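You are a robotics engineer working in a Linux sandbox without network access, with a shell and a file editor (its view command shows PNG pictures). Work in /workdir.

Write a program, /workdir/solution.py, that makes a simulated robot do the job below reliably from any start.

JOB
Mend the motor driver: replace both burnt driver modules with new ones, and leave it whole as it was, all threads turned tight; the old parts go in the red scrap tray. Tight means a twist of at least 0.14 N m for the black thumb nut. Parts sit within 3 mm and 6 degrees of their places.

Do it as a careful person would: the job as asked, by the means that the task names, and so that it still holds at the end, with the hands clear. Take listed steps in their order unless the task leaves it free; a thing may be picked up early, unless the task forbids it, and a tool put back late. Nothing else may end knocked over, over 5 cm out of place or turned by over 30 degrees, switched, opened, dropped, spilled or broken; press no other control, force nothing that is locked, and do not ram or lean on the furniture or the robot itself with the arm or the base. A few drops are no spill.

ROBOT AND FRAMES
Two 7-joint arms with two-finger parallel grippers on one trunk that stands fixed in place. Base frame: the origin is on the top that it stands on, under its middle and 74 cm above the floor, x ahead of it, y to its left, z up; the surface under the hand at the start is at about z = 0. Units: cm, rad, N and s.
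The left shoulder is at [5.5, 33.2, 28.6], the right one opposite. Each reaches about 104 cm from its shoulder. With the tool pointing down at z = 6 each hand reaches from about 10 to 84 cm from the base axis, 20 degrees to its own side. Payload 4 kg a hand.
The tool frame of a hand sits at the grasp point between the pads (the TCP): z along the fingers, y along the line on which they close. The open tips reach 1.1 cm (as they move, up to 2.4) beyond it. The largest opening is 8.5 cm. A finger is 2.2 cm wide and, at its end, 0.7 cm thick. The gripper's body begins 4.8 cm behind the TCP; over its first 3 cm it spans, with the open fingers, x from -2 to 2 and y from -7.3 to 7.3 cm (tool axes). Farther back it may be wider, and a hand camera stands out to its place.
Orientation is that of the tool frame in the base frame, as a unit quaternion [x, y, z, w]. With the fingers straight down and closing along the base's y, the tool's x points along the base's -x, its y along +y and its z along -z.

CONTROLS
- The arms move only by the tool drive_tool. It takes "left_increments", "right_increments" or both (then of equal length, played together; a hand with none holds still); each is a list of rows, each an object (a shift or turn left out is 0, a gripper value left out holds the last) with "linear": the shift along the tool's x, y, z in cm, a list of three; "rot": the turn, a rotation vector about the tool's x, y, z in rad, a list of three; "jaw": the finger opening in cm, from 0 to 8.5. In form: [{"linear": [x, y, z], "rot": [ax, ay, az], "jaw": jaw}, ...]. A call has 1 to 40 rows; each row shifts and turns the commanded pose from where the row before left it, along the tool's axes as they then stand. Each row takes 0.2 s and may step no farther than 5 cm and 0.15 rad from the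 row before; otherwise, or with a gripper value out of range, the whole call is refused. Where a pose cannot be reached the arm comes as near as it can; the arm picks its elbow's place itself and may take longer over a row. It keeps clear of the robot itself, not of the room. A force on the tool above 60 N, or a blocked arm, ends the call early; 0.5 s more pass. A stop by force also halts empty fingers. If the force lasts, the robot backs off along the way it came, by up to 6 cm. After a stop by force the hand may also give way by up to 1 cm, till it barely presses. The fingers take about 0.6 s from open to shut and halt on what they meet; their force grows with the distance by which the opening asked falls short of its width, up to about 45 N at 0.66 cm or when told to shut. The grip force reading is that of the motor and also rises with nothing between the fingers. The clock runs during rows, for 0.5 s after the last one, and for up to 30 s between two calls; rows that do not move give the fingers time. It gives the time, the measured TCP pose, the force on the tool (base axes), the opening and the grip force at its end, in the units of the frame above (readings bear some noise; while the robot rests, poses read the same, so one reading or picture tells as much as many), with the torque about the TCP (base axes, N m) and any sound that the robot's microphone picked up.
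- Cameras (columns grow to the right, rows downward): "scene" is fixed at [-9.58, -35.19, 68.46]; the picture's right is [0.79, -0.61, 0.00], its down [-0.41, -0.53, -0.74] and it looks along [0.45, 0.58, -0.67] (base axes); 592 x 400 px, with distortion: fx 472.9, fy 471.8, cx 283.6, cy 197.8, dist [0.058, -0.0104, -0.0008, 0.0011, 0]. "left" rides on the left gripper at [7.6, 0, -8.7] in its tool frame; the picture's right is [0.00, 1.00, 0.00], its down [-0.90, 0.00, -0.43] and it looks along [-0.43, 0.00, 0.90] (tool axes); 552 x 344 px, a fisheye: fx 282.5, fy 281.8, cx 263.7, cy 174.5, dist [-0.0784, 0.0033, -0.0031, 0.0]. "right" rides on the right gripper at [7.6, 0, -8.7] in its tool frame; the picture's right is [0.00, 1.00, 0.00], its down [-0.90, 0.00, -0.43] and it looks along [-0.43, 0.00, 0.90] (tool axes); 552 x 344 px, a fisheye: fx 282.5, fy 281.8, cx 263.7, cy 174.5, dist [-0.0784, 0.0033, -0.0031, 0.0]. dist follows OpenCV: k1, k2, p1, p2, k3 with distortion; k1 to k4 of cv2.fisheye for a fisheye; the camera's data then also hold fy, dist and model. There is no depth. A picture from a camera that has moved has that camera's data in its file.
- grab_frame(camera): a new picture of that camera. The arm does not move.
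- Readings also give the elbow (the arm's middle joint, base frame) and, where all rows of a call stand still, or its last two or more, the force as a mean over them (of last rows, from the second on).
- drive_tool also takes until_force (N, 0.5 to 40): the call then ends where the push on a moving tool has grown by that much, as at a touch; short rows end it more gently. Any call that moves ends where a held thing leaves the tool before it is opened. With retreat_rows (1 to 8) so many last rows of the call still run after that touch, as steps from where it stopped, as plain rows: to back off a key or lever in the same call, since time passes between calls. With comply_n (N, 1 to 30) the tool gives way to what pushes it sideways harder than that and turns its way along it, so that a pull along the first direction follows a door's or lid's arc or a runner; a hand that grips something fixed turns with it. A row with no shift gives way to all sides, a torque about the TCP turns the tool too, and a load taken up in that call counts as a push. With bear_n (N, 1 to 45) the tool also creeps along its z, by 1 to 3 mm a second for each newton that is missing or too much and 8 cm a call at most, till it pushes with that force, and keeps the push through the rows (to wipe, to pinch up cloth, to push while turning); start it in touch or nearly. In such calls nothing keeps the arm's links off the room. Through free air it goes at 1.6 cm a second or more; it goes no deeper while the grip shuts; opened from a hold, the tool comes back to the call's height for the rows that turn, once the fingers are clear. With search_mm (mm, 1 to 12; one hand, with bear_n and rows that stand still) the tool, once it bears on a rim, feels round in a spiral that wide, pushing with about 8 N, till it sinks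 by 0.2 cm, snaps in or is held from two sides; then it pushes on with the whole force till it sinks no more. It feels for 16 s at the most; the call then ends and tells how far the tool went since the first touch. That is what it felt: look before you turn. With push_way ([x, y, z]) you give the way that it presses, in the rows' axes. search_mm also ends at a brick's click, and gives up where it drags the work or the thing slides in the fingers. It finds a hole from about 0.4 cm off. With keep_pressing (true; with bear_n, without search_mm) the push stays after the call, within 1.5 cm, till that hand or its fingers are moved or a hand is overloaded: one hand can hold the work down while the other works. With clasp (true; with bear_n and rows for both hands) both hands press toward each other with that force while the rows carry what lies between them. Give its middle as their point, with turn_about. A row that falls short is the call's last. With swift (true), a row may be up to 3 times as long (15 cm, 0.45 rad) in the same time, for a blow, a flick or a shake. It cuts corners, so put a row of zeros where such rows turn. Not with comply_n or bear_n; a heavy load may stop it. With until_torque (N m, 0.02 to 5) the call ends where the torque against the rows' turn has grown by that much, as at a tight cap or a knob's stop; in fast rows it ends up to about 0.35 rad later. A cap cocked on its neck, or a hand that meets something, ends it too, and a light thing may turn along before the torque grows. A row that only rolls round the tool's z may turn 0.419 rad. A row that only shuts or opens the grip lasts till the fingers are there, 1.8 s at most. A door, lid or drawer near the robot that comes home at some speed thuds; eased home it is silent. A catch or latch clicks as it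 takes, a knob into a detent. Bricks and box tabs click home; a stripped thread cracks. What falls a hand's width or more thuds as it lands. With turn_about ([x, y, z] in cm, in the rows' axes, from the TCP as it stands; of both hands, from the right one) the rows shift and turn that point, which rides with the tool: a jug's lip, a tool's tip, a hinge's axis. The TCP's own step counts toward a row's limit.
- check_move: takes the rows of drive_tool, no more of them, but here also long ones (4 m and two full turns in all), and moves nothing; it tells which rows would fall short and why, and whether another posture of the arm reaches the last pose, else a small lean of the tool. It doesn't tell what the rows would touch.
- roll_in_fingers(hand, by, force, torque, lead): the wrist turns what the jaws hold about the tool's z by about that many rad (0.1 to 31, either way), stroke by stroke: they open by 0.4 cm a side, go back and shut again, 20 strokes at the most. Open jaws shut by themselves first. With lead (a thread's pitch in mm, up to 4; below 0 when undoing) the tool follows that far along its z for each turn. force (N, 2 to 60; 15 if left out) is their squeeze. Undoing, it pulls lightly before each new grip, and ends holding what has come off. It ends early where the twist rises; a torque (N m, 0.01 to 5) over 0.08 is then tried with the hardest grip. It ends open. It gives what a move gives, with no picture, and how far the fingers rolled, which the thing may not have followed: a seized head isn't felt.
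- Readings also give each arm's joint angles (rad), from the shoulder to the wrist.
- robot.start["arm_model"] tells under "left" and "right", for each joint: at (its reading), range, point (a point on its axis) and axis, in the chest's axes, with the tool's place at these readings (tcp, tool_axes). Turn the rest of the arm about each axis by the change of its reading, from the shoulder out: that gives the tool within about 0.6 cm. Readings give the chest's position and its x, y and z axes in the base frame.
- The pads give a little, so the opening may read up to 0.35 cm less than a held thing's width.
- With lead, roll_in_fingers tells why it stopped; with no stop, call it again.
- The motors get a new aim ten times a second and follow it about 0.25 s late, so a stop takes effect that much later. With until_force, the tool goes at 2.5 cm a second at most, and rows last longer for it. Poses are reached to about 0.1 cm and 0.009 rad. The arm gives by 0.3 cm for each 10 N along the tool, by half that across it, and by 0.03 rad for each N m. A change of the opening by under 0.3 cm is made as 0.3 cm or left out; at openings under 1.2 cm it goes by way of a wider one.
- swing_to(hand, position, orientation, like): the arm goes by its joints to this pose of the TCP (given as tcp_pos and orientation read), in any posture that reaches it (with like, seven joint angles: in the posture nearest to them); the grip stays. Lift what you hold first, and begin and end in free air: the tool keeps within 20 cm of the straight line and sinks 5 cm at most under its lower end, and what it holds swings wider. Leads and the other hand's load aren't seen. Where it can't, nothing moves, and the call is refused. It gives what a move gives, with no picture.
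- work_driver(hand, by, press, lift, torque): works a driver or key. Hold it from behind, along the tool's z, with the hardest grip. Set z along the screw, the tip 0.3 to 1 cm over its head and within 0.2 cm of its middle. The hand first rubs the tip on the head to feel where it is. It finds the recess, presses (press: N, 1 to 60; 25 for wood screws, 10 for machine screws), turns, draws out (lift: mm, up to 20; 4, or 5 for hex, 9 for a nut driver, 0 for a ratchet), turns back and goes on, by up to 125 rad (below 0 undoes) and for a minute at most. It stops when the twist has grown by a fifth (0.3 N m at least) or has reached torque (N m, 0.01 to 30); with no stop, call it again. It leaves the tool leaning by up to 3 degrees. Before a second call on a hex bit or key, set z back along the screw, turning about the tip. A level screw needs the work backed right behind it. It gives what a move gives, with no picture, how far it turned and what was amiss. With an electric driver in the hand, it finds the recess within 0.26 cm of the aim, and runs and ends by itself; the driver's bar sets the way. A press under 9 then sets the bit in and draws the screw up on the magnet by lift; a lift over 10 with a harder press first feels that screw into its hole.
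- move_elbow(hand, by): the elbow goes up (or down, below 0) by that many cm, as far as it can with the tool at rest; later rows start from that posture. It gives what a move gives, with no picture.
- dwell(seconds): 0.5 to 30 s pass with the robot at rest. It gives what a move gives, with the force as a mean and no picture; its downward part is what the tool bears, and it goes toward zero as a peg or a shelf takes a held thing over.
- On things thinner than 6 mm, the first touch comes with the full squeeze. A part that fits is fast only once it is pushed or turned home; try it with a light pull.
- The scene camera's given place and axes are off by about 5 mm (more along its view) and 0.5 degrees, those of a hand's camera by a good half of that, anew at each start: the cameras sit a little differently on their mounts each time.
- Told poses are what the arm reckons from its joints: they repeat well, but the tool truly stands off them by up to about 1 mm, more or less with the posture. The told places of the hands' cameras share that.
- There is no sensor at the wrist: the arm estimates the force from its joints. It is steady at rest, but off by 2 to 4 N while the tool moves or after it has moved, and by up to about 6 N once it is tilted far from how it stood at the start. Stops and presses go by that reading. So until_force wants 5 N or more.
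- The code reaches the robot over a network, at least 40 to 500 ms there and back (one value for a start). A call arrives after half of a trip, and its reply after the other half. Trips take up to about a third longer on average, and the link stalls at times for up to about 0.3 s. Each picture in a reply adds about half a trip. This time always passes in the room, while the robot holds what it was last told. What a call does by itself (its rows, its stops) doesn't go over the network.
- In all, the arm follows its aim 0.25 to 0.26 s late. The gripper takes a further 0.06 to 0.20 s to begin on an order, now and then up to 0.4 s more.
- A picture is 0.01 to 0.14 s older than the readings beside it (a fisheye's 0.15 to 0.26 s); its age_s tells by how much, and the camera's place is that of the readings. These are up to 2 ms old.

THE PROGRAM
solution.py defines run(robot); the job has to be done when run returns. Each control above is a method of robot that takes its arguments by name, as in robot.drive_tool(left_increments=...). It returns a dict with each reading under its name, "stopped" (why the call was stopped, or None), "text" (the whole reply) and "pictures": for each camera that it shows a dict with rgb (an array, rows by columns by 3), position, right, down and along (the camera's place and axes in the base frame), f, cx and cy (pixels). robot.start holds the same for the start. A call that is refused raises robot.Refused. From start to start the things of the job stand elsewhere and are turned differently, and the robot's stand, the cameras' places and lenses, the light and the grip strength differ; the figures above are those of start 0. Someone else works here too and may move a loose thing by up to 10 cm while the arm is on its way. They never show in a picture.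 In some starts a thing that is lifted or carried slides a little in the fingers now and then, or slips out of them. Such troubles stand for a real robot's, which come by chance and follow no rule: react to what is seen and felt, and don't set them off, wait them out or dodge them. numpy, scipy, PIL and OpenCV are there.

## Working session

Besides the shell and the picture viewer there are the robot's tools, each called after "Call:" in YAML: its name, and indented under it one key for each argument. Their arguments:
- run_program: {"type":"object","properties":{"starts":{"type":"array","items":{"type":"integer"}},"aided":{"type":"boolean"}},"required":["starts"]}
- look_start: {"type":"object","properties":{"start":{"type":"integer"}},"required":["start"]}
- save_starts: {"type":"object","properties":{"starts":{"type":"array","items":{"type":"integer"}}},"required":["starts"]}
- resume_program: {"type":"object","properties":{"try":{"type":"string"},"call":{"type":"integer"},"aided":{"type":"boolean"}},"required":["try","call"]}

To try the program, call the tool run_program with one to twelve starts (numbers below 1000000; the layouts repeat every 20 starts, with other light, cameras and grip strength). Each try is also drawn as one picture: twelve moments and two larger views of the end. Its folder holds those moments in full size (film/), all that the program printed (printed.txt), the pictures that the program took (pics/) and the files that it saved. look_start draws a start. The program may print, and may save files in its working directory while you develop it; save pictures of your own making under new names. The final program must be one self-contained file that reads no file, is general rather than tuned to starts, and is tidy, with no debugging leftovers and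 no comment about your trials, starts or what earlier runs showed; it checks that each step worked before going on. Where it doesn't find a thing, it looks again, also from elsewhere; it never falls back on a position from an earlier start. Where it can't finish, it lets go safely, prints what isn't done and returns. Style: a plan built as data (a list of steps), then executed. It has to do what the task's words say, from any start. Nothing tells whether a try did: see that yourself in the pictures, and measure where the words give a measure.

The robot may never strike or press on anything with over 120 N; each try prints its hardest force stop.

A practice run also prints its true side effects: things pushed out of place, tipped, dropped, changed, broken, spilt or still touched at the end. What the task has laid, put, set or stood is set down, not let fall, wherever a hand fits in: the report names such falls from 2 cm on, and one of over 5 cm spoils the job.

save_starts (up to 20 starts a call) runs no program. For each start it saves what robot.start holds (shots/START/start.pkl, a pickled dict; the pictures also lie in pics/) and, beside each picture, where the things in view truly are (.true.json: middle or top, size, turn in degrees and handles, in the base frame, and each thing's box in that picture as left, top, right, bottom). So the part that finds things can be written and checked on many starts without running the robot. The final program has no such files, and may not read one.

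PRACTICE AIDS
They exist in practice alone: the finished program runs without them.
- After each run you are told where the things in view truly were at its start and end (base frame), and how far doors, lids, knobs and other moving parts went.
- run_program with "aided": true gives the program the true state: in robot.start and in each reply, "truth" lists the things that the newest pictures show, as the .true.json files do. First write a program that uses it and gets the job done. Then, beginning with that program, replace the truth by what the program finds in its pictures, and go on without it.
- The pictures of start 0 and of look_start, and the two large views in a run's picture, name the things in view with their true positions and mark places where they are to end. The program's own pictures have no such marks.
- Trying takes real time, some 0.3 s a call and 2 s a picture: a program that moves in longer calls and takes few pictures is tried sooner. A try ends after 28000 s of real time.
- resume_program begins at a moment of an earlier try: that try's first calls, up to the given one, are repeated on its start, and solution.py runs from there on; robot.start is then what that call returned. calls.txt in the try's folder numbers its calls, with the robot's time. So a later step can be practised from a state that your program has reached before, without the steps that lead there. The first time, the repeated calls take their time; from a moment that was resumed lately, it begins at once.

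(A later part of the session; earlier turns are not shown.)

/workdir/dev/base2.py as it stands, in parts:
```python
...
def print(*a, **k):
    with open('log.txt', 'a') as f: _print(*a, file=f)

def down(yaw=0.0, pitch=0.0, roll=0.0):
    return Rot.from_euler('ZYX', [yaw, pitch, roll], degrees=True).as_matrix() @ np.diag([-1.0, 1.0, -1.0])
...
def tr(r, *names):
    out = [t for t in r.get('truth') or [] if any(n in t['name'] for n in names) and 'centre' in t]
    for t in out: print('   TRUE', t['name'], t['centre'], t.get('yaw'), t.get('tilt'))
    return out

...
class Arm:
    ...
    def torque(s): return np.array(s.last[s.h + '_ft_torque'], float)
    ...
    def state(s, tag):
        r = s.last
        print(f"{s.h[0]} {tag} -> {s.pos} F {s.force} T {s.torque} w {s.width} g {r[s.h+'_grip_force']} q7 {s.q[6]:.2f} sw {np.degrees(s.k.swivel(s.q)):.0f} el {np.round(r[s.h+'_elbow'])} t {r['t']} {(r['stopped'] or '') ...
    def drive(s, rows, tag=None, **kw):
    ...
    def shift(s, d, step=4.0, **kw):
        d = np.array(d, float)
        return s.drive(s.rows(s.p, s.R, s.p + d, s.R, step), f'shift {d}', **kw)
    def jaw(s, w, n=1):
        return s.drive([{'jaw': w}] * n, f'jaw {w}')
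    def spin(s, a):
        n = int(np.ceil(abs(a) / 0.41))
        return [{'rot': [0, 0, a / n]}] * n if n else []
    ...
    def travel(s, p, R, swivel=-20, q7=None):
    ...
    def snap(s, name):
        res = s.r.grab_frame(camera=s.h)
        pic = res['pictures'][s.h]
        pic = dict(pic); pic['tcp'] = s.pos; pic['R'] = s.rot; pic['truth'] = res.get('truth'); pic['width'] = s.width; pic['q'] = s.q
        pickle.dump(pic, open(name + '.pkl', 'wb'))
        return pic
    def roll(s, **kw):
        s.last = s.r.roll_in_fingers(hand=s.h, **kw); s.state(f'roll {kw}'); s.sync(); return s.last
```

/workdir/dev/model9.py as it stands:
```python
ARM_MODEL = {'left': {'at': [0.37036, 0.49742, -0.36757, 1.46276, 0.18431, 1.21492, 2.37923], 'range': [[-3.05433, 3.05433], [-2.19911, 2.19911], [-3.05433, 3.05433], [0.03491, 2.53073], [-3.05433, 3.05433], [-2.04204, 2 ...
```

```bash
cd /workdir; d=$(ls -d runs/* | tail -1); echo $d; grep -vE "^l go|^l travel|^left_|^right_|^chest|^t:|14.6, -22|28.[456], 6.[56]|28.[456], 0.[56]" $d/log.txt | sed -e 's/ q7 .* t / t /' | cut -c1-400 | tail -n +4; tail -1 $d/calls.txt
```

```text
runs/021_start9
l search -> [28.59  3.43  5.21] F [-1.8  1.9  0.2] T [-0.21 -0.12  0.11] w 2.8 g 38.5 t 479.5 stopped in row 2 (left hand): it sank and bears again, or is held from two sides; the commanded pose is now the measured one {'the left tool went since the first touch': [0.07, -0.11, -0.27]}
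left joints allow a turn about the tool's z of: [6.283, -1.745]
the left tool went since the first touch: [0.07, -0.11, -0.27]
   TRUE red driver module [28.6, 3.4, 3.2] -90.0 1
   TRUE driver chassis [28.5, 2.0, 4.6] -90.0 0
l jaw 3.8 -> [28.59  3.43  5.21] F [-1.9  1.5 -0.1] T [-0.23 -0.12  0.13] w 3.84 g 0.1 t 480.9  
   TRUE red driver module [28.6, 3.4, 3.2] -90.0 1
   TRUE driver chassis [28.5, 2.0, 4.6] -90.0 0
l jaw 0 -> [28.48  3.54  7.54] F [-0.7  1.7  2.4] T [-0.32 -0.33 -0.18] w 0.0 g 37.6 t 483.0  
l press -> [28.62  3.56  6.  ] F [-6.5  8.2 39. ] T [-0.01 -0.18 -0.04] w 0.0 g 37.4 t 485.3  {'heard': 'snap'}
l shift [0. 0. 3.] -> [28.57  3.59  7.54] F [-0.8  1.4  2.7] T [-0.13  0.01 -0.09] w 0.0 g 37.8 t 486.2  
l jaw 5.6 -> [28.54  3.53 12.  ] F [-1.6  1.4  2.8] T [-0.12 -0.31 -0.12] w 5.6 g 0.1 t 488.3  
   TRUE red driver module [28.6, 6.4, 2.8] -90.0 0
   TRUE red driver module [28.6, 3.4, 2.8] -90.0 1
   TRUE driver chassis [28.5, 1.9, 4.6] -90.0 0
l jaw 3.5 -> [38.    3.98  3.51] F [-2.   1.   2.2] T [-0.19 -0.18  0.08] w 4.4 g 39.1 t 502.1  
   TRUE heat sink [28.5, 2.0, 10.0] -90.0 0
   TRUE fan block [28.5, 2.0, 11.5] -90.0 0
   TRUE yellow fan guard [28.5, 2.0, 12.6] -90.0 0
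   TRUE driver chassis [28.5, 1.9, 4.6] -90.0 0
l shift [ 0.  0. -6.] -> [28.54  2.11  6.15] F [-1.2  1.6 -1.6] T [-0.37 -0.17 -0.01] w 4.4 g 38.8 t 507.8 stopped in row 6 (left hand): the force on the tool changed by as much as was asked; the commanded pose now lies on the row's line, as far along as the tool got 
   TRUE heat sink [28.5, 2.1, 4.5] -90.0 0
   TRUE fan block [28.5, 2.1, 6.0] -90.0 0
   TRUE yellow fan guard [28.5, 2.0, 7.1] -90.0 0
   TRUE driver chassis [28.5, 2.0, 4.6] -90.0 0
l jaw 5.6 -> [28.55  2.11  6.15] F [-1.4  2.   1.4] T [-0.32 -0.22  0.  ] w 5.64 g 0.0 t 508.9  
   TRUE heat sink [28.5, 2.1, 4.5] -90.0 0
   TRUE fan block [28.5, 2.1, 6.0] -90.0 0
   TRUE yellow fan guard [28.5, 2.0, 7.1] -90.0 0
   TRUE driver chassis [28.5, 2.0, 4.6] -90.0 0
l jaw 2.9 -> [28.48  2.1  11.98] F [-2.6  1.2  1.2] T [-0.24 -0.45  0.09] w 2.93 g 0.0 t 510.9  
l jaw 1.2 -> [31.51 16.48  3.66] F [-0.6  0.9  1.7] T [-0.26 -0.26 -0.08] w 1.88 g 47.1 t 518.3  
   TRUE black thumb nut [28.5, 9.8, 10.8] -136.0 1
   TRUE black thumb nut [35.5, 16.5, 1.9] 136.0 0
   TRUE driver chassis [28.5, 2.0, 4.6] -90.0 0
l search -> [28.41  9.86 10.37] F [-2.9  4.3  9.1] T [-0.16 -0.26 -0.17] w 1.88 g 47.2 t 543.9  {'the left tool went since the first touch': [-0.09, -0.02, -0.02]}
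left joints allow a turn about the tool's z of: [6.283, -2.094]
the left tool went since the first touch: [-0.09, -0.02, -0.02]
   TRUE black thumb nut [28.4, 9.8, 8.7] -136.0 0
   TRUE black thumb nut [35.5, 16.5, 1.9] 136.0 0
   TRUE driver chassis [28.5, 2.0, 4.6] -89.0 0
226 543.9 s grab_frame
```

```bash
cd /workdir && cat > dev/e14.py <<'EOF'
def run(robot):
    robot.start.setdefault('arm_model', ARM_MODEL)
    l = Arm(robot, 'left')
    l.state('start')
    l.shift([0, 0, 0.15])
    r = l.roll(by=5, force=30, lead=0.8, torque=0.2); print(r['text'][-500:])
    tr(l.snap('t0'), 'nut', 'chassis')
    l.jaw(2.7)
    l.travel(l.pos, down(270), -45, q7=-0.8)
    for i in range(13):
        r = l.drive([{'jaw': 1.2}] + l.spin(2.0) + [{'jaw': 2.7}] + l.spin(-2.0) + [{'linear': [0, 0, 0.025]}], f'stroke{i}')
        if i % 4 == 0: tr(l.snap(f't1_{i}'), 'nut')
EOF
cat dev/base2.py dev/model9.py dev/e14.py > solution.py
```

```text
(no output)
```

Call:
resume_program:
  try: "021_start9"
  call: 226
  aided: true

```text
start 9: the program ran to its end; ended at 626 s after 26 calls; force stops 0; side effects: none; picture: runs/022_start9/film.png
truly, at the start (base frame, cm): heat sink middle [28.5, 2.0, 4.5], turned -90.0 degrees; fan block middle [28.5, 2.0, 6.0], turned -90.0 degrees; yellow fan guard middle [28.5, 2.0, 7.1], turned -90.0 degrees; red driver module middle [13.3, -15.0, 0.8], turned -76.0 degrees; red driver module middle [14.6, -22.2, 0.8], turned -39.0 degrees; black thumb nut middle [28.5, 9.8, 8.2], turned -90.0 degrees; black thumb nut middle [28.5, -5.8, 8.2], turned -90.0 degrees; red scrap tray top [32.0, -16.5, 1.4], turned -90.0 degrees; driver leaflet middle [54.7, -1.8, 13.3], turned -89.0 degrees; driver chassis middle [28.5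, 2.0, 4.6], turned -90.0 degrees; repair fixture board middle [28.5, 4.0, 1.0], turned -90.0 degrees; red scrap tray middle [32.0, -16.5, 2.1], turned -90.0 degrees; yellow cloth middle [27.7, -40.8, 2.3], its own corners [[37.1, -39.8, 0.1], [33.1, -46.1, 0.1], [22.2, -44.9, 0.1], [24.7, -31.2, 1.0]], 22% lying open
truly, at the end (base frame, cm): heat sink middle [28.5, 2.1, 4.5], turned -90.0 degrees; fan block middle [28.6, 2.1, 6.0], turned -90.0 degrees; yellow fan guard middle [28.5, 2.0, 7.1], turned -90.0 degrees; red driver module middle [14.6, -22.2, 0.8], turned -39.0 degrees; black thumb nut middle [28.5, 9.8, 8.3], turned -80.0 degrees; black thumb nut middle [35.5, 16.5, 1.9], turned 136.0 degrees; burnt driver module middle [32.1, -16.5, 2.2], turned 180.0 degrees; red scrap tray top [32.0, -16.5, 1.4], turned -90.0 degrees; repair fixture board middle [28.5, 4.0, 1.0], turned -90.0 degrees; driver chassis middle [28.5, 2.0, 4.6], turned -89.0 degrees; yellow cloth middle [27.7, -40.8, 2.3], its own corners [[37.1, -39.8, 0.1], [33.1, -46.1, 0.1], [22.2, -44.9, 0.1], [24.7, -31.2, 1.0]], 22% lying open; red scrap tray middle [32.0, -16.5, 2.1], turned -90.0 degrees; driver leaflet middle [54.7, -1.8, 13.3], turned -89.0 degrees; servo box middle [18.5, -66.0, 1.7], turned -87.0 degrees; logger box middle [2.5, -66.0, 2.0], turned -87.0 degrees; carton leaflet middle [49.4, -80.0, 13.3], turned -90.0 degrees
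```

```bash
cd /workdir; d=$(ls -d runs/* | tail -1); echo $d; grep -vE "^left_|^right_|^chest|^t:|35.5, 16" $d/log.txt | cut -c1-400; tail -1 $d/calls.txt
```

```text
runs/022_start9
l start -> [28.4   9.85 10.37] F [-2.8  4.6  9.1] T [-0.17 -0.27 -0.17] w 1.88 g 47.3 q7 -1.57 sw -28 el [ 7. 11. 64.] t 543.9  {'taken': ''}
l shift [0.   0.   0.15] -> [28.4   9.85 10.37] F [-1.9  3.7  2.8] T [-0.26 -0.29 -0.21] w 1.88 g 46.5 q7 -1.59 sw -29 el [ 7. 11. 64.] t 544.8  
l roll {'by': 5, 'force': 30, 'lead': 0.8, 'torque': 0.2} -> [28.44  9.74 10.29] F [-0.8  1.8  1.4] T [-0.19 -0.18  0.06] w 2.88 g 0.0 q7 2.03 sw 22 el [26. 30. 66.] t 555.9  {'fingers rolled': 4.992, 'strokes': 2}
: [25.9, 29.51, 65.51]
fingers rolled: 4.992
strokes: 2
   TRUE black thumb nut [28.4, 9.8, 8.6] -62.0 0
   TRUE driver chassis [28.5, 2.0, 4.6] -89.0 0
l jaw 2.7 -> [28.44  9.74 10.29] F [-0.8  1.8  1.4] T [-0.2  -0.17  0.06] w 2.88 g 0.1 q7 2.03 sw 22 el [26. 30. 66.] t 556.8  
l travel n=5 dev 0.8 err [ 0.03  0.06 -0.01] dq 0.04 -> [28.47  9.8  10.28] F [-1.4  2.   2.3] T [-0.33 -0.31 -0.02] w 2.6 g 0.1 q7 -0.83 sw -43 el [ 4.  5. 60.] t 568.8  
l stroke0 -> [28.49  9.69 10.29] F [-0.8  1.7  3.4] T [-0.12  0.02  0.19] w 2.67 g 0.1 q7 -0.84 sw -41 el [ 4.  6. 61.] t 573.1  
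   TRUE black thumb nut [28.4, 9.8, 8.6] -157.0 0
l stroke1 -> [28.45  9.7  10.22] F [-0.6  1.1  1.3] T [-0.23 -0.2   0.13] w 2.67 g 0.1 q7 -0.87 sw -40 el [ 4.  6. 61.] t 577.6  
l stroke2 -> [28.48  9.72 10.21] F [-2.1  1.9  2.1] T [-0.12 -0.38  0.04] w 2.67 g 0.2 q7 -0.89 sw -38 el [ 5.  7. 62.] t 582.1  
l stroke3 -> [28.49  9.73 10.21] F [-0.8  1.5  1.8] T [-0.12 -0.18 -0.03] w 2.76 g 0.0 q7 -0.92 sw -36 el [ 5.  8. 62.] t 586.5  
l stroke4 -> [28.44  9.73 10.17] F [0.1 0.  2.5] T [ 0.01 -0.06 -0.16] w 2.67 g 0.1 q7 -0.93 sw -36 el [ 5.  8. 62.] t 590.8  
   TRUE black thumb nut [28.5, 9.8, 8.5] 100.0 0
l stroke5 -> [28.46  9.74 10.2 ] F [-0.4  1.7  1.8] T [-0.32  0.    0.05] w 2.76 g 0.1 q7 -0.95 sw -34 el [ 6.  9. 63.] t 595.3  
l stroke6 -> [28.46  9.74 10.12] F [-0.9  0.7  1.4] T [-0.21 -0.08 -0.12] w 2.67 g 0.0 q7 -0.98 sw -32 el [ 6.  9. 63.] t 599.5  
l stroke7 -> [28.44  9.69 10.11] F [-1.7  1.3  1.7] T [-0.16 -0.34  0.05] w 2.67 g 0.1 q7 -1.00 sw -31 el [ 7. 10. 64.] t 603.8  
l stroke8 -> [28.49  9.78 10.12] F [-0.5  2.5 -0.5] T [-0.39 -0.08  0.02] w 2.67 g 0.1 q7 -1.02 sw -30 el [ 7. 10. 64.] t 608.0  
   TRUE black thumb nut [28.5, 9.8, 8.4] 14.0 0
l stroke9 -> [28.5   9.73 10.03] F [-0.7  2.   1.3] T [-0.31 -0.11 -0.05] w 2.76 g 0.1 q7 -1.04 sw -28 el [ 7. 11. 64.] t 612.6  
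l stroke10 -> [28.4   9.78 10.03] F [-2.2  0.6  1.2] T [-0.07 -0.43 -0.09] w 2.67 g 0.1 q7 -1.06 sw -27 el [ 8. 11. 65.] t 617.0  
l stroke11 -> [28.43  9.79 10.02] F [0.3 2.5 1.2] T [-0.3   0.04  0.13] w 2.76 g 0.0 q7 -1.09 sw -26 el [ 8. 12. 65.] t 621.5  
l stroke12 -> [28.44  9.82 10.02] F [-0.3  1.9  2. ] T [-0.33 -0.04  0.21] w 2.67 g 0.1 q7 -1.11 sw -25 el [ 8. 12. 65.] t 625.9  
   TRUE black thumb nut [28.5, 9.8, 8.3] -80.0 0
252 626.1 s grab_frame
```

```bash
cd /workdir; ls; ls dev runs; cat dev/base2.py
```

```text
dev
pics
runs
shots
solution.py
start0
tmp
dev:
base.py
base2.py
cam.py
e1.py
e10.py
e11.py
e12.py
e13.py
e14.py
e2.py
e3.py
e4.py
e5.py
e6.py
e7.py
e8.py
e9.py
kin.py
model9.py
mont.py

runs:
002_start0
003_start0
004_start0
005_start0
005_start9
006_start9
007_start9
008_start0
009_start3
009_start9
010_start3
011_start0
011_start17
011_start3
011_start9
013_start14
013_start18
013_start9
014_start0
014_start12
014_start17
014_start18
014_start3
014_start9
015_start9
016_start9
017_start9
018_start9
019_start9
020_start9
021_start9
022_start9
import numpy as np, cv2, pickle, json, time
from scipy.spatial.transform import Rotation as Rot
np.set_printoptions(suppress=True, precision=2, linewidth=200)
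_print = print
def print(*a, **k):
    with open('log.txt', 'a') as f: _print(*a, file=f)

def down(yaw=0.0, pitch=0.0, roll=0.0):
    return Rot.from_euler('ZYX', [yaw, pitch, roll], degrees=True).as_matrix() @ np.diag([-1.0, 1.0, -1.0])
def turn(v): return Rot.from_rotvec(v).as_matrix()
def unit(v): return np.asarray(v, float) / (np.linalg.norm(v) + 1e-12)
CAM = np.array([7.6, 0, -8.7]); ALONG = np.array([-0.43, 0, 0.903])
def tr(r, *names):
    out = [t for t in r.get('truth') or [] if any(n in t['name'] for n in names) and 'centre' in t]
    for t in out: print('   TRUE', t['name'], t['centre'], t.get('yaw'), t.get('tilt'))
    return out

def swing_twist(R0, R1):
    z0, z1 = R0[:, 2], R1[:, 2]
    ax = np.cross(z0, z1); sw = unit(ax) * np.arctan2(np.linalg.norm(ax), z0 @ z1)
    M = (turn(sw) @ R0).T @ R1
    return sw, np.arctan2(M[1, 0], M[0, 0])

class Chain:
    def __init__(s, start, hand):
        m = start['arm_model'][hand]; chest = np.array(start['chest position']); B = np.array(start['chest axes']).T
        s.side = 1 if hand == 'left' else -1
        s.at = np.array(m['at']); s.points = np.array(m['point']) @ B.T + chest
        s.axes = np.array([unit(B @ a) for a in m['axis']])
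        s.tcp = B @ m['tcp'] + chest; s.R = B @ np.array(m['tool_axes']).T; s.range = np.array(m['range'])
    def forward(s, q):
        R = np.eye(3); t = np.zeros(3); P = []; A = []
        for point, axis, Ri in zip(s.points, s.axes, turn(s.axes * (q - s.at)[:, None])):
            P.append(R @ point + t); A.append(R @ axis)
            t = R @ (point - Ri @ point) + t; R = R @ Ri
        return R @ s.tcp + t, R @ s.R, np.array(P), np.array(A)
    def swivel(s, q):
        P = s.forward(q)[2]; u = unit(P[5] - P[1]); up = unit([0, 0, 1] - u * u[2]); e = P[3] - P[1]
        return np.arctan2(s.side * e @ np.cross(up, u), e @ up)
    def solve(s, q, p, R, swivel=None):
        q = np.array(q, float)
        for _ in range(60):
            p0, R0, P, A = s.forward(q)
            J = np.vstack([np.cross(A, p0 - P).T / 40, A.T]); e = np.r_[(p - p0) / 40, Rot.from_matrix(R @ R0.T).as_rotvec()]
            if swivel is not None:
                now = s.swivel(q)
                J = np.vstack([J, [(s.swivel(q + 1e-4 * d) - now) / 1e-4 if i < 4 else 0 for i, d in enumerate(np.eye(7))]]); e = np.r_[e, swivel - now]
            if np.abs(e).max() < 1e-3: return q
            dq = J.T @ np.linalg.solve(J @ J.T + 1e-4 * np.eye(len(e)), e)
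            q += dq * min(1, 0.3 / np.abs(dq).max())
        return None
    def posture(s, p, R, swivel):
        wrist = p - 31 * R[:, 2] - s.points[1]
        lean = -np.sign(swivel) * 0.6
        q = np.array([lean - s.side * np.arctan2(wrist[1], wrist[0]), 0.5, lean, 1.9, 0, 0.8, 0])
        q[6] = s.side * swing_twist(s.forward(q)[1], R)[1]
        q = s.solve(q, p, R, swivel)
        if q is None: return None
        q[6] = (q[6] + np.pi) % (2 * np.pi) - np.pi
        return q if (q > s.range[:, 0] + 0.03).all() and (q < s.range[:, 1] - 0.03).all() else None

class Arm:
    def __init__(s, robot, hand):
        s.r, s.h = robot, hand
        s.k = Chain(robot.start, hand); s.sg = s.k.side
        s.last = robot.start
        s.sync()
    def sync(s):
        s.p, s.R, s.var = s.pos, s.rot, 1.0
    @property
    def pos(s): return np.array(s.last[s.h + '_tcp_pos'], float)
    @property
    def rot(s): return Rot.from_quat(s.last[s.h + '_orientation']).as_matrix()
    @property
    def force(s): return np.array(s.last[s.h + '_ft_force'], float)
    @property
    def torque(s): return np.array(s.last[s.h + '_ft_torque'], float)
    @property
    def q(s): return np.array(s.last[s.h + '_joint angles'], float)
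    @property
    def width(s): return s.last[s.h + '_grip_width']
    def rows(s, p0, R0, p1, R1, step=4.0, rate=0.14, jaw=None):
        sw, tw = swing_twist(R0, R1)
        n = int(max(1, np.ceil(np.linalg.norm(p1 - p0) / step), np.ceil((np.linalg.norm(sw) + abs(tw)) / rate)))
        Rs = [turn(sw * i / n) @ R0 @ turn([0, 0, tw * i / n]) for i in range(n + 1)]
        out = []
        for A, B in zip(Rs, Rs[1:]):
            row = {'linear': (A.T @ (p1 - p0) / n).tolist(), 'rot': Rot.from_matrix(A.T @ B).as_rotvec().tolist()}
            if jaw is not None: row['jaw'] = jaw
            out.append(row)
        return out
    def state(s, tag):
        r = s.last
        print(f"{s.h[0]} {tag} -> {s.pos} F {s.force} T {s.torque} w {s.width} g {r[s.h+'_grip_force']} q7 {s.q[6]:.2f} sw {np.degrees(s.k.swivel(s.q)):.0f} el {np.round(r[s.h+'_elbow'])} t {r['t']} {(r['stopped'] or '')[:260]}", {k: v for k, v in r.items() if not k.startswith(('left', 'right', 'chest', 'text', 'truth', 'pictures', 'stop', 'hardest', 'arm_model')) and k != 't'} or '', flush=True)
    def drive(s, rows, tag=None, **kw):
        for i in range(0, len(rows), 40):
            s.last = s.r.drive_tool(**{s.h + '_increments': rows[i:i + 40]}, **kw)
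            if s.last['stopped']: break
        for row in rows:
            s.p = s.p + s.R @ np.array(row.get('linear', [0, 0, 0])); s.R = s.R @ turn(row.get('rot', [0, 0, 0]))
        if s.last['stopped'] or 'bear_n' in kw: s.sync()
        if tag: s.state(tag)
        return s.last
    def go(s, p, R=None, step=4.0, jaw=None, check=True, **kw):
        p = np.array(p, float); R = s.R if R is None else R
        s.var += (np.linalg.norm(p - s.p) / 10) ** 2
        res = s.drive(s.rows(s.p, s.R, p, R, step, jaw=jaw), **kw)
        s.state(f"go err {s.pos-p}")
        if check and not kw and np.linalg.norm(s.pos - p) > 0.8: raise RuntimeError('short')
        return res
    def shift(s, d, step=4.0, **kw):
        d = np.array(d, float)
        return s.drive(s.rows(s.p, s.R, s.p + d, s.R, step), f'shift {d}', **kw)
    def jaw(s, w, n=1):
        return s.drive([{'jaw': w}] * n, f'jaw {w}')
    def spin(s, a):
        n = int(np.ceil(abs(a) / 0.41))
        return [{'rot': [0, 0, a / n]}] * n if n else []
    def swing(s, p, R, q):
        s.last = s.r.swing_to(hand=s.h, position=list(map(float, p)), orientation=Rot.from_matrix(R).as_quat().tolist(), like=list(map(float, q)))
        s.p, s.R, s.var = np.array(p, float), R, 0.15
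        if s.last['stopped']: s.sync()
    def travel(s, p, R, swivel=-20, q7=None):
        p = np.array(p, float); q0, p0 = s.q, s.pos
        goal = s.k.posture(p, R, np.radians(swivel))
        if goal is None: raise RuntimeError(f'no posture {p}')
        if q7 is not None:
            R = R @ turn([0, 0, s.sg * (q7 - goal[6])]); goal[6] = q7
        z0 = s.rot[:, 2]
        for n in range(1, 9):
            way = [q0]
            for i in range(1, n):
                q = q0 + (goal - q0) * i / n; Ri = s.k.forward(q)[1]
                zi = unit(z0 + (R[:, 2] - z0) * i / n); ax = np.cross(Ri[:, 2], zi)
                qi = s.k.solve(q, p0 + (p - p0) * i / n, turn(ax) @ Ri)
                way.append(q if qi is None else qi)
            way.append(goal)
            dev = max(np.linalg.norm(s.k.forward((a + b) / 2)[0] - (s.k.forward(a)[0] + s.k.forward(b)[0]) / 2) for a, b in zip(way, way[1:]))
            if dev < 1.0: break
        for q in way[1:-1]: s.swing(*s.k.forward(q)[:2], q)
        s.swing(p, R, goal)
        s.state(f'travel n={n} dev {dev:.1f} err {s.pos-p} dq {np.abs(s.q-goal).max():.2f}')
    def look(s, target, R, dist, **kw):
        return s.travel(np.array(target) - R @ (CAM + ALONG * dist), R, **kw)
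    def snap(s, name):
        res = s.r.grab_frame(camera=s.h)
        pic = res['pictures'][s.h]
        pic = dict(pic); pic['tcp'] = s.pos; pic['R'] = s.rot; pic['truth'] = res.get('truth'); pic['width'] = s.width; pic['q'] = s.q
        pickle.dump(pic, open(name + '.pkl', 'wb'))
        return pic
    def roll(s, **kw):
        s.last = s.r.roll_in_fingers(hand=s.h, **kw); s.state(f'roll {kw}'); s.sync(); return s.last
```

```bash
cd /workdir; cat dev/e9.py; echo -------; cat dev/e10.py; echo ------; cat dev/e13.py; echo -----; cat dev/e14.py; echo ----; cat dev/cam.py; echo; cat dev/mont.py; nproc; free -g
```

```text
def run(robot):
    a = Arm(robot, 'right'); l = Arm(robot, 'left')
    C = np.array(tr(robot.start, 'chassis')[0]['centre']) * [1, 1, 0]
    mods = tr(robot.start, 'module')
    a.travel([min(a.pos[0], C[0]), a.pos[1], 21], down(0), -5, q7=0)
    a.travel([33, -50, 21], down(0), 5, q7=0)
    l.travel([min(l.pos[0], C[0]), min(l.pos[1], C[1] + 12), 21], down(180))
    l.look(C + [0, 0, 7.5], down(180), 26); l.snap('cal0')
    l.look(C + [0, 0, 7.5], down(180), 19); l.snap('cal1')
    l.look(C + [0, 0, 7.5], down(90), 19); l.snap('cal2')
    l.look(C + [0, 0, 7.5], down(270), 19); l.snap('cal3')
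    l.look(C + [-6, -19, 1], down(180), 30); l.snap('survey')
    for i, m in enumerate(mods[:2]):
        l.look(m['centre'], down(180), 19); l.snap(f'mod{i}_180')
        l.look(m['centre'], down(250), 19); l.snap(f'mod{i}_250')
    l.travel(l.pos * [1, 1, 0] + [0, 0, 14], down(180))
    for k, dy in enumerate([-7.8, 7.8]):
        l.travel(C + [0, dy, 13], down(90), -10); l.jaw(2.9); l.snap(f'nut{k}_above')
        l.go(C + [0, dy, 10.1], down(90), step=2)
        for i in range(13):
            l.drive([{'jaw': 1.2}] + l.spin(-2.5) + [{'jaw': 2.7}] + l.spin(2.5) + [{'linear': [0, 0, -0.04]}], f'stroke{i}' if i in (0, 12) else None)
        l.snap(f'nut{k}_loose')
        r = l.roll(by=-15, force=30, lead=-1.0)
        if 'come off' not in (r['stopped'] or ''): return
        l.shift([0, 0, 1.5])
        tr(l.snap(f'nut{k}_up'), 'nut', 'chassis')
        spot = C + [7 - 4 * k, 14.5, 0]
        l.travel(spot + [0, 0, 13], down(180))
        l.go(spot + [0, 0, 4.3])
        l.shift([0, 0, -1.3], until_force=5)
        l.jaw(2.9)
        l.snap(f'nut{k}_down')
        l.go(spot + [0, 0, 13]); l.snap(f'nut{k}_left')
    l.jaw(8.5)
    l.look(C + [0, 0, 7.5], down(180), 19); tr(l.snap('stack_top'), 'sink', 'fan', 'nut')
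    l.travel(C + [0, 0, 12], down(90)); l.jaw(5.6); l.snap('stack_above')
    l.go(C + [0, 0, 3.6 + 0.15 + 2.25], down(90), step=2)
    l.jaw(3.5)
    l.snap('stack_grip')
    l.shift([0, 0, 5.4], step=1)
    tr(l.snap('stack_up'), 'sink', 'fan')
    l.travel(C + [9.5, 2, 11.4], down(90))
    l.go(C + [9.5, 2, 4.0])
    l.shift([0, 0, -1.3], until_force=5)
    l.jaw(5.6)
    l.snap('stack_down')
    l.go(C + [9.5, 2, 12])
    tr(l.snap('stack_left'), 'sink', 'fan')
    l.jaw(8.5)
    l.look(C + [0, 0, 3], down(180, 0), 21); tr(l.snap('open_180'), 'module', 'chassis')
    l.look(C + [0, 0, 3], down(180, 25), 18); l.snap('open_top')
    l.look(C + [0, 0, 3], down(90, 0), 21); l.snap('open_90')
    l.travel(C + [0, 0, 12], down(90))
-------
def hold_pose(C, y, side):
    R = turn([0, np.radians(8), 0]) @ turn([-side * np.radians(37), 0, 0]) @ down(270 if side > 0 else 90)
    edge = C + [0.2, y + side * 0.3, 3.66]
    return edge - R @ [1.1, 0, 2.35], R
def pull_pose(C, y, side):
    R = turn([-side * np.radians(12), 0, 0]) @ down(270 if side > 0 else 90)
    return C + [0, y, 2.6] - R @ [0, 0, 2.3], R
def run(robot):
    robot.start.setdefault('arm_model', ARM_MODEL)
    a = Arm(robot, 'right'); l = Arm(robot, 'left')
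    C = np.array([28.5, 2, 0])
    l.travel(C + [0, 12, 14], down(270)); l.jaw(3.8)
    p, R = hold_pose(C, -1.5, -1)
    a.jaw(0)
    a.travel(C + [0, -22, 18], down(90), -5)
    a.travel(p + [0, 0, 7], R, -5)
    a.go(p + [0, 0, 0.4], R)
    a.drive([{}] * 3, 'press', bear_n=30, push_way=(R.T @ [0, 0, -1]).tolist(), keep_pressing=True)
    p2, R2 = pull_pose(C, 1.5, 1)
    l.travel(p2 + [0, 2, 7], R2, -10)
    l.go(p2 + [0, 0, 2], R2); l.go(p2, step=1)
    l.snap('pull0')
    l.jaw(1.8)
    for i in range(12):
        l.shift([0, 0, 0.15]); a.last = l.last; print('    R', a.pos, a.force, 'L', l.force)
    t = tr(l.snap('pull1'), 'burnt', 'chassis')
    if t[0]['centre'][2] < 3.3 or t[-1]['centre'][2] > 4.8: return
    l.shift([0, 1, 7]); a.last = l.last; a.sync()
    tr(l.snap('pull2'), 'burnt', 'chassis')
    l.shift([0, 6, 1]); a.shift([0, 0, 7])
    a.travel(C + [3, -45, 18], down(90), -5)
    l.travel(C + [3.5, -18.5, 12], down(180))
    l.go(C + [3.5, -18.5, 4.8]); l.shift([0, 0, -1.3], until_force=5); l.jaw(3.8); l.snap('tray0')
    l.go(C + [3.5, -18.5, 12]); tr(l.snap('tray1'), 'burnt'); l.jaw(8.5)
    l.look(C + [0, 1.5, 3], down(180), 17); l.snap('socket_180b')
    l.look(C + [0, 1.5, 3], down(180, 20), 17); l.snap('socket_top')
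------
def run(robot):
    robot.start.setdefault('arm_model', ARM_MODEL)
    a = Arm(robot, 'right'); l = Arm(robot, 'left')
    C = np.array([28.5, 2.05, 0])
    l.travel(C + [-3, 0, 13], down(180))
    m = np.array([13.3, -15.0, 0]); yaw = -76
    l.travel(m + [0, 0, 12], down(yaw)); l.jaw(3.8)
    l.go(m + [0, 0, 5]); l.go(m + [0, 0, 2.85], step=1); l.jaw(1.8)
    l.go(m + [0, 0, 12])
    S = C + [0, 1.5, 0]
    l.travel(S + [0, 0, 12], down(270), -10)
    l.go(S + [0, 0, 5.8]); tr(l.snap('new_over'), 'chassis')
    r = l.drive([{}] * 2, 'search', bear_n=15, search_mm=3); print(r['text'][:900])
    tr(l.snap('new_in'), 'red driver', 'chassis')
    l.jaw(3.8); l.go(S + [0, 0, 7.5]); tr(l.snap('new_in2'), 'red driver', 'chassis')
    l.jaw(0); l.go(S + [0.1, 0, 7.0]); l.drive([{}] * 5, 'press', bear_n=40)
    l.shift([0, 0, 3]); l.sync()
    l.go(S + [0, 0, 12]); l.jaw(5.6); tr(l.snap('new_in3'), 'red driver', 'chassis')
    T = np.array([38.0, 3.92, 0])
    l.travel(T + [0, 0, 10], down(90)); l.go(T + [0, 0, 3.5], step=2); l.jaw(3.5); l.go(T + [0, 0, 11.6])
    l.travel(C + [0, 0.05, 11.6], down(90)); tr(l.snap('stack_over'), 'sink', 'fan', 'chassis')
    l.shift([0, 0, -6], until_force=8, step=1)
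    tr(l.snap('stack_on'), 'sink', 'fan', 'chassis')
    if l.pos[2] > 6.3: return
    l.jaw(5.6); l.go(C + [0, 0, 12]); t = tr(l.snap('stack_off'), 'sink', 'fan', 'chassis')
    l.jaw(2.9)
    N = np.array([31.5, 16.5, 0])
    l.travel(N + [0, 0, 12], down(180)); l.go(N + [0, 0, 3.6]); l.jaw(1.2); l.go(N + [0, 0, 12.5])
    l.travel(C + [0, 7.8, 12.5], down(270), -30); tr(l.snap('nut_over'), 'nut', 'chassis')
    l.go(C + [0, 7.8, 11.4])
    r = l.drive([{}] * 2, 'search', bear_n=6, search_mm=3); print(r['text'][:900])
    tr(l.snap('nut_on'), 'nut', 'chassis')
-----
def run(robot):
    robot.start.setdefault('arm_model', ARM_MODEL)
    l = Arm(robot, 'left')
    l.state('start')
    l.shift([0, 0, 0.15])
    r = l.roll(by=5, force=30, lead=0.8, torque=0.2); print(r['text'][-500:])
    tr(l.snap('t0'), 'nut', 'chassis')
    l.jaw(2.7)
    l.travel(l.pos, down(270), -45, q7=-0.8)
    for i in range(13):
        r = l.drive([{'jaw': 1.2}] + l.spin(2.0) + [{'jaw': 2.7}] + l.spin(-2.0) + [{'linear': [0, 0, 0.025]}], f'stroke{i}')
        if i % 4 == 0: tr(l.snap(f't1_{i}'), 'nut')
----
import numpy as np, cv2, pickle, json
def load(f):
    if f.endswith('.pkl'): return pickle.load(open(f,'rb'))
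    d=json.load(open(f[:-4]+'.json')); d={k:(np.array(v) if isinstance(v,list) else v) for k,v in d.items()}
    d['rgb']=cv2.imread(f)[:,:,::-1].copy(); return d
def axes(p): return np.array([p['right'],p['down'],p['along']])
def project(p,P):
    c=(np.asarray(P,float)-p['position'])@axes(p).T
    r=np.hypot(c[...,0],c[...,1])+1e-12; th=np.arctan2(r,c[...,2]); k=p['dist']
    d=th*(1+k[0]*th**2+k[1]*th**4+k[2]*th**6+k[3]*th**8)
    return np.stack([p['cx']+p['f']*d*c[...,0]/r,p['cy']+p['fy']*d*c[...,1]/r],-1)
def ray(p,uv):
    uv=np.asarray(uv,float); x=(uv[...,0]-p['cx'])/p['f']; y=(uv[...,1]-p['cy'])/p['fy']
    d=np.hypot(x,y)+1e-12; th=d.copy(); k=p['dist']
    for _ in range(20): th=d/(1+k[0]*th**2+k[1]*th**4+k[2]*th**6+k[3]*th**8)
    return np.stack([np.sin(th)*x/d,np.sin(th)*y/d,np.cos(th)],-1)@axes(p)
def onz(p,uv,z):
    r=ray(p,uv); return p['position']+r*((z-p['position'][2])/r[...,2])[...,None]
def ortho(p,c,half,z,res=0.05,grid=1.0):
    """up=+x, left=+y"""
    hx,hy=half
    xs=c[0]+np.arange(hx,-hx,-res); ys=c[1]+np.arange(hy,-hy,-res)
    X,Y=np.meshgrid(xs,ys,indexing='ij')
    uv=project(p,np.stack([X,Y,np.full_like(X,z)],-1)).astype(np.float32)
    im=cv2.remap(np.ascontiguousarray(p['rgb'][:,:,::-1]),uv[...,0],uv[...,1],cv2.INTER_CUBIC)
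    if grid:
        for g in np.arange(-np.floor(hx/grid)*grid,hx,grid):
            r=int(round((hx-g)/res)); cv2.line(im,(0,r),(8,r),(0,255,255),1); cv2.putText(im,f'{g:g}',(10,r+4),0,0.35,(0,255,255),1)
            for h in np.arange(-np.floor(hy/grid)*grid,hy,grid):
                cv2.circle(im,(int(round((hy-h)/res)),r),1,(255,0,255),-1)
        for h in np.arange(-np.floor(hy/grid)*grid,hy,grid):
            q=int(round((hy-h)/res)); cv2.line(im,(q,0),(q,8),(0,255,255),1); cv2.putText(im,f'{h:g}',(q-6,20),0,0.35,(0,255,255),1)
    return im

import sys, pickle, cv2, numpy as np
out, scale, cols = sys.argv[1], float(sys.argv[2]), int(sys.argv[3])
ims=[]
for f in sys.argv[4:]:
    crop=None
    if '@' in f:
        f,c=f.split('@'); crop=list(map(int,c.split(',')))
    im = pickle.load(open(f,'rb'))['rgb'][:,:,::-1] if f.endswith('.pkl') else cv2.imread(f)
    if crop: im=im[crop[1]:crop[3],crop[0]:crop[2]]
    im=cv2.resize(np.ascontiguousarray(im),None,fx=scale,fy=scale,interpolation=cv2.INTER_CUBIC)
    cv2.putText(im,'/'.join(f.split('/')[-2:])[-34:],(4,14),cv2.FONT_HERSHEY_SIMPLEX,0.45,(0,255,255),1)
    ims.append(im)
H=max(i.shape[0] for i in ims); W=max(i.shape[1] for i in ims)
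ims=[np.pad(i,((0,H-i.shape[0]),(0,W-i.shape[1]),(0,0))) for i in ims]
while len(ims)%cols: ims.append(np.zeros_like(ims[0]))
cv2.imwrite(out,np.vstack([np.hstack(ims[i:i+cols]) for i in range(0,len(ims),cols)]))
2
               total        used        free      shared  buff/cache   available
Mem:               3           0           3           0           0           3
Swap:              0           0           0
```

```bash
cd /workdir; cat > dev/e15.py <<'EOF'
def run(robot):
    robot.start.setdefault('arm_model', ARM_MODEL)
    l = Arm(robot, 'left')
    l.state('start')
    for k in range(3):
        r = l.roll(by=12, force=30, lead=0.8, torque=0.22); print(r['text'][-700:])
        tr(l.snap(f't{k}'), 'nut', 'chassis')
        if 'twist' in (r['stopped'] or ''): break
    l.jaw(2.7)
    l.travel(l.pos, down(270), -45, q7=-0.8)
    l.jaw(0)
    for i in range(12):
        l.drive([{'rot': [0, 0, 0.02]}, {}, {}], f'tw{i}')
        print('     Tz', l.torque)
        if abs(l.torque[2]) > 0.25: break
    l.jaw(2.7)
    tr(l.snap('t9'), 'nut', 'chassis')
EOF
cat dev/base2.py dev/model9.py dev/e15.py > solution.py; tail -5 runs/022_start9/calls.txt
```

```text
248 612.6 s drive_tool
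249 617.0 s drive_tool
250 621.5 s drive_tool
251 625.9 s drive_tool
252 626.1 s grab_frame
```

Call:
resume_program:
  try: "022_start9"
  call: 252
  aided: true

```text
start 9: the program ran to its end; ended at 678 s after 14 calls; force stops 0; side effects: none; picture: runs/023_start9/film.png
truly, at the start (base frame, cm): heat sink middle [28.5, 2.0, 4.5], turned -90.0 degrees; fan block middle [28.5, 2.0, 6.0], turned -90.0 degrees; yellow fan guard middle [28.5, 2.0, 7.1], turned -90.0 degrees; red driver module middle [13.3, -15.0, 0.8], turned -76.0 degrees; red driver module middle [14.6, -22.2, 0.8], turned -39.0 degrees; black thumb nut middle [28.5, 9.8, 8.2], turned -90.0 degrees; black thumb nut middle [28.5, -5.8, 8.2], turned -90.0 degrees; red scrap tray top [32.0, -16.5, 1.4], turned -90.0 degrees; driver leaflet middle [54.7, -1.8, 13.3], turned -89.0 degrees; driver chassis middle [28.5, 2.0, 4.6], turned -90.0 degrees; repair fixture board middle [28.5, 4.0, 1.0], turned -90.0 degrees; red scrap tray middle [32.0, -16.5, 2.1], turned -90.0 degrees; yellow cloth middle [27.7, -40.8, 2.3], its own corners [[37.1, -39.8, 0.1], [33.1, -46.1, 0.1], [22.2, -44.9, 0.1], [24.7, -31.2, 1.0]], 22% lying open
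truly, at the end (base frame, cm): heat sink middle [28.6, 2.1, 4.5], turned -90.0 degrees; fan block middle [28.6, 2.1, 6.0], turned -90.0 degrees; yellow fan guard middle [28.6, 2.1, 7.1], turned -90.0 degrees; red driver module middle [14.6, -22.2, 0.8], turned -39.0 degrees; black thumb nut middle [28.5, 9.8, 8.2], turned -166.0 degrees; black thumb nut middle [35.5, 16.5, 1.9], turned 136.0 degrees; burnt driver module middle [32.1, -16.5, 2.2], turned 180.0 degrees; red scrap tray top [32.0, -16.5, 1.4], turned -90.0 degrees; repair fixture board middle [28.5, 4.0, 1.0], turned -90.0 degrees; driver chassis middle [28.5, 2.0, 4.6], turned -90.0 degrees; yellow cloth middle [27.7, -40.8, 2.3], its own corners [[37.1, -39.8, 0.1], [33.1, -46.1, 0.1], [22.2, -44.9, 0.1], [24.7, -31.2, 1.0]], 22% lying open; red scrap tray middle [32.0, -16.5, 2.1], turned -90.0 degrees; driver leaflet middle [54.7, -1.8, 13.3], turned -89.0 degrees; servo box middle [18.5, -66.0, 1.7], turned -87.0 degrees; logger box middle [2.5, -66.0, 2.0], turned -87.0 degrees; carton leaflet middle [49.4, -80.0, 13.3], turned -90.0 degrees
```

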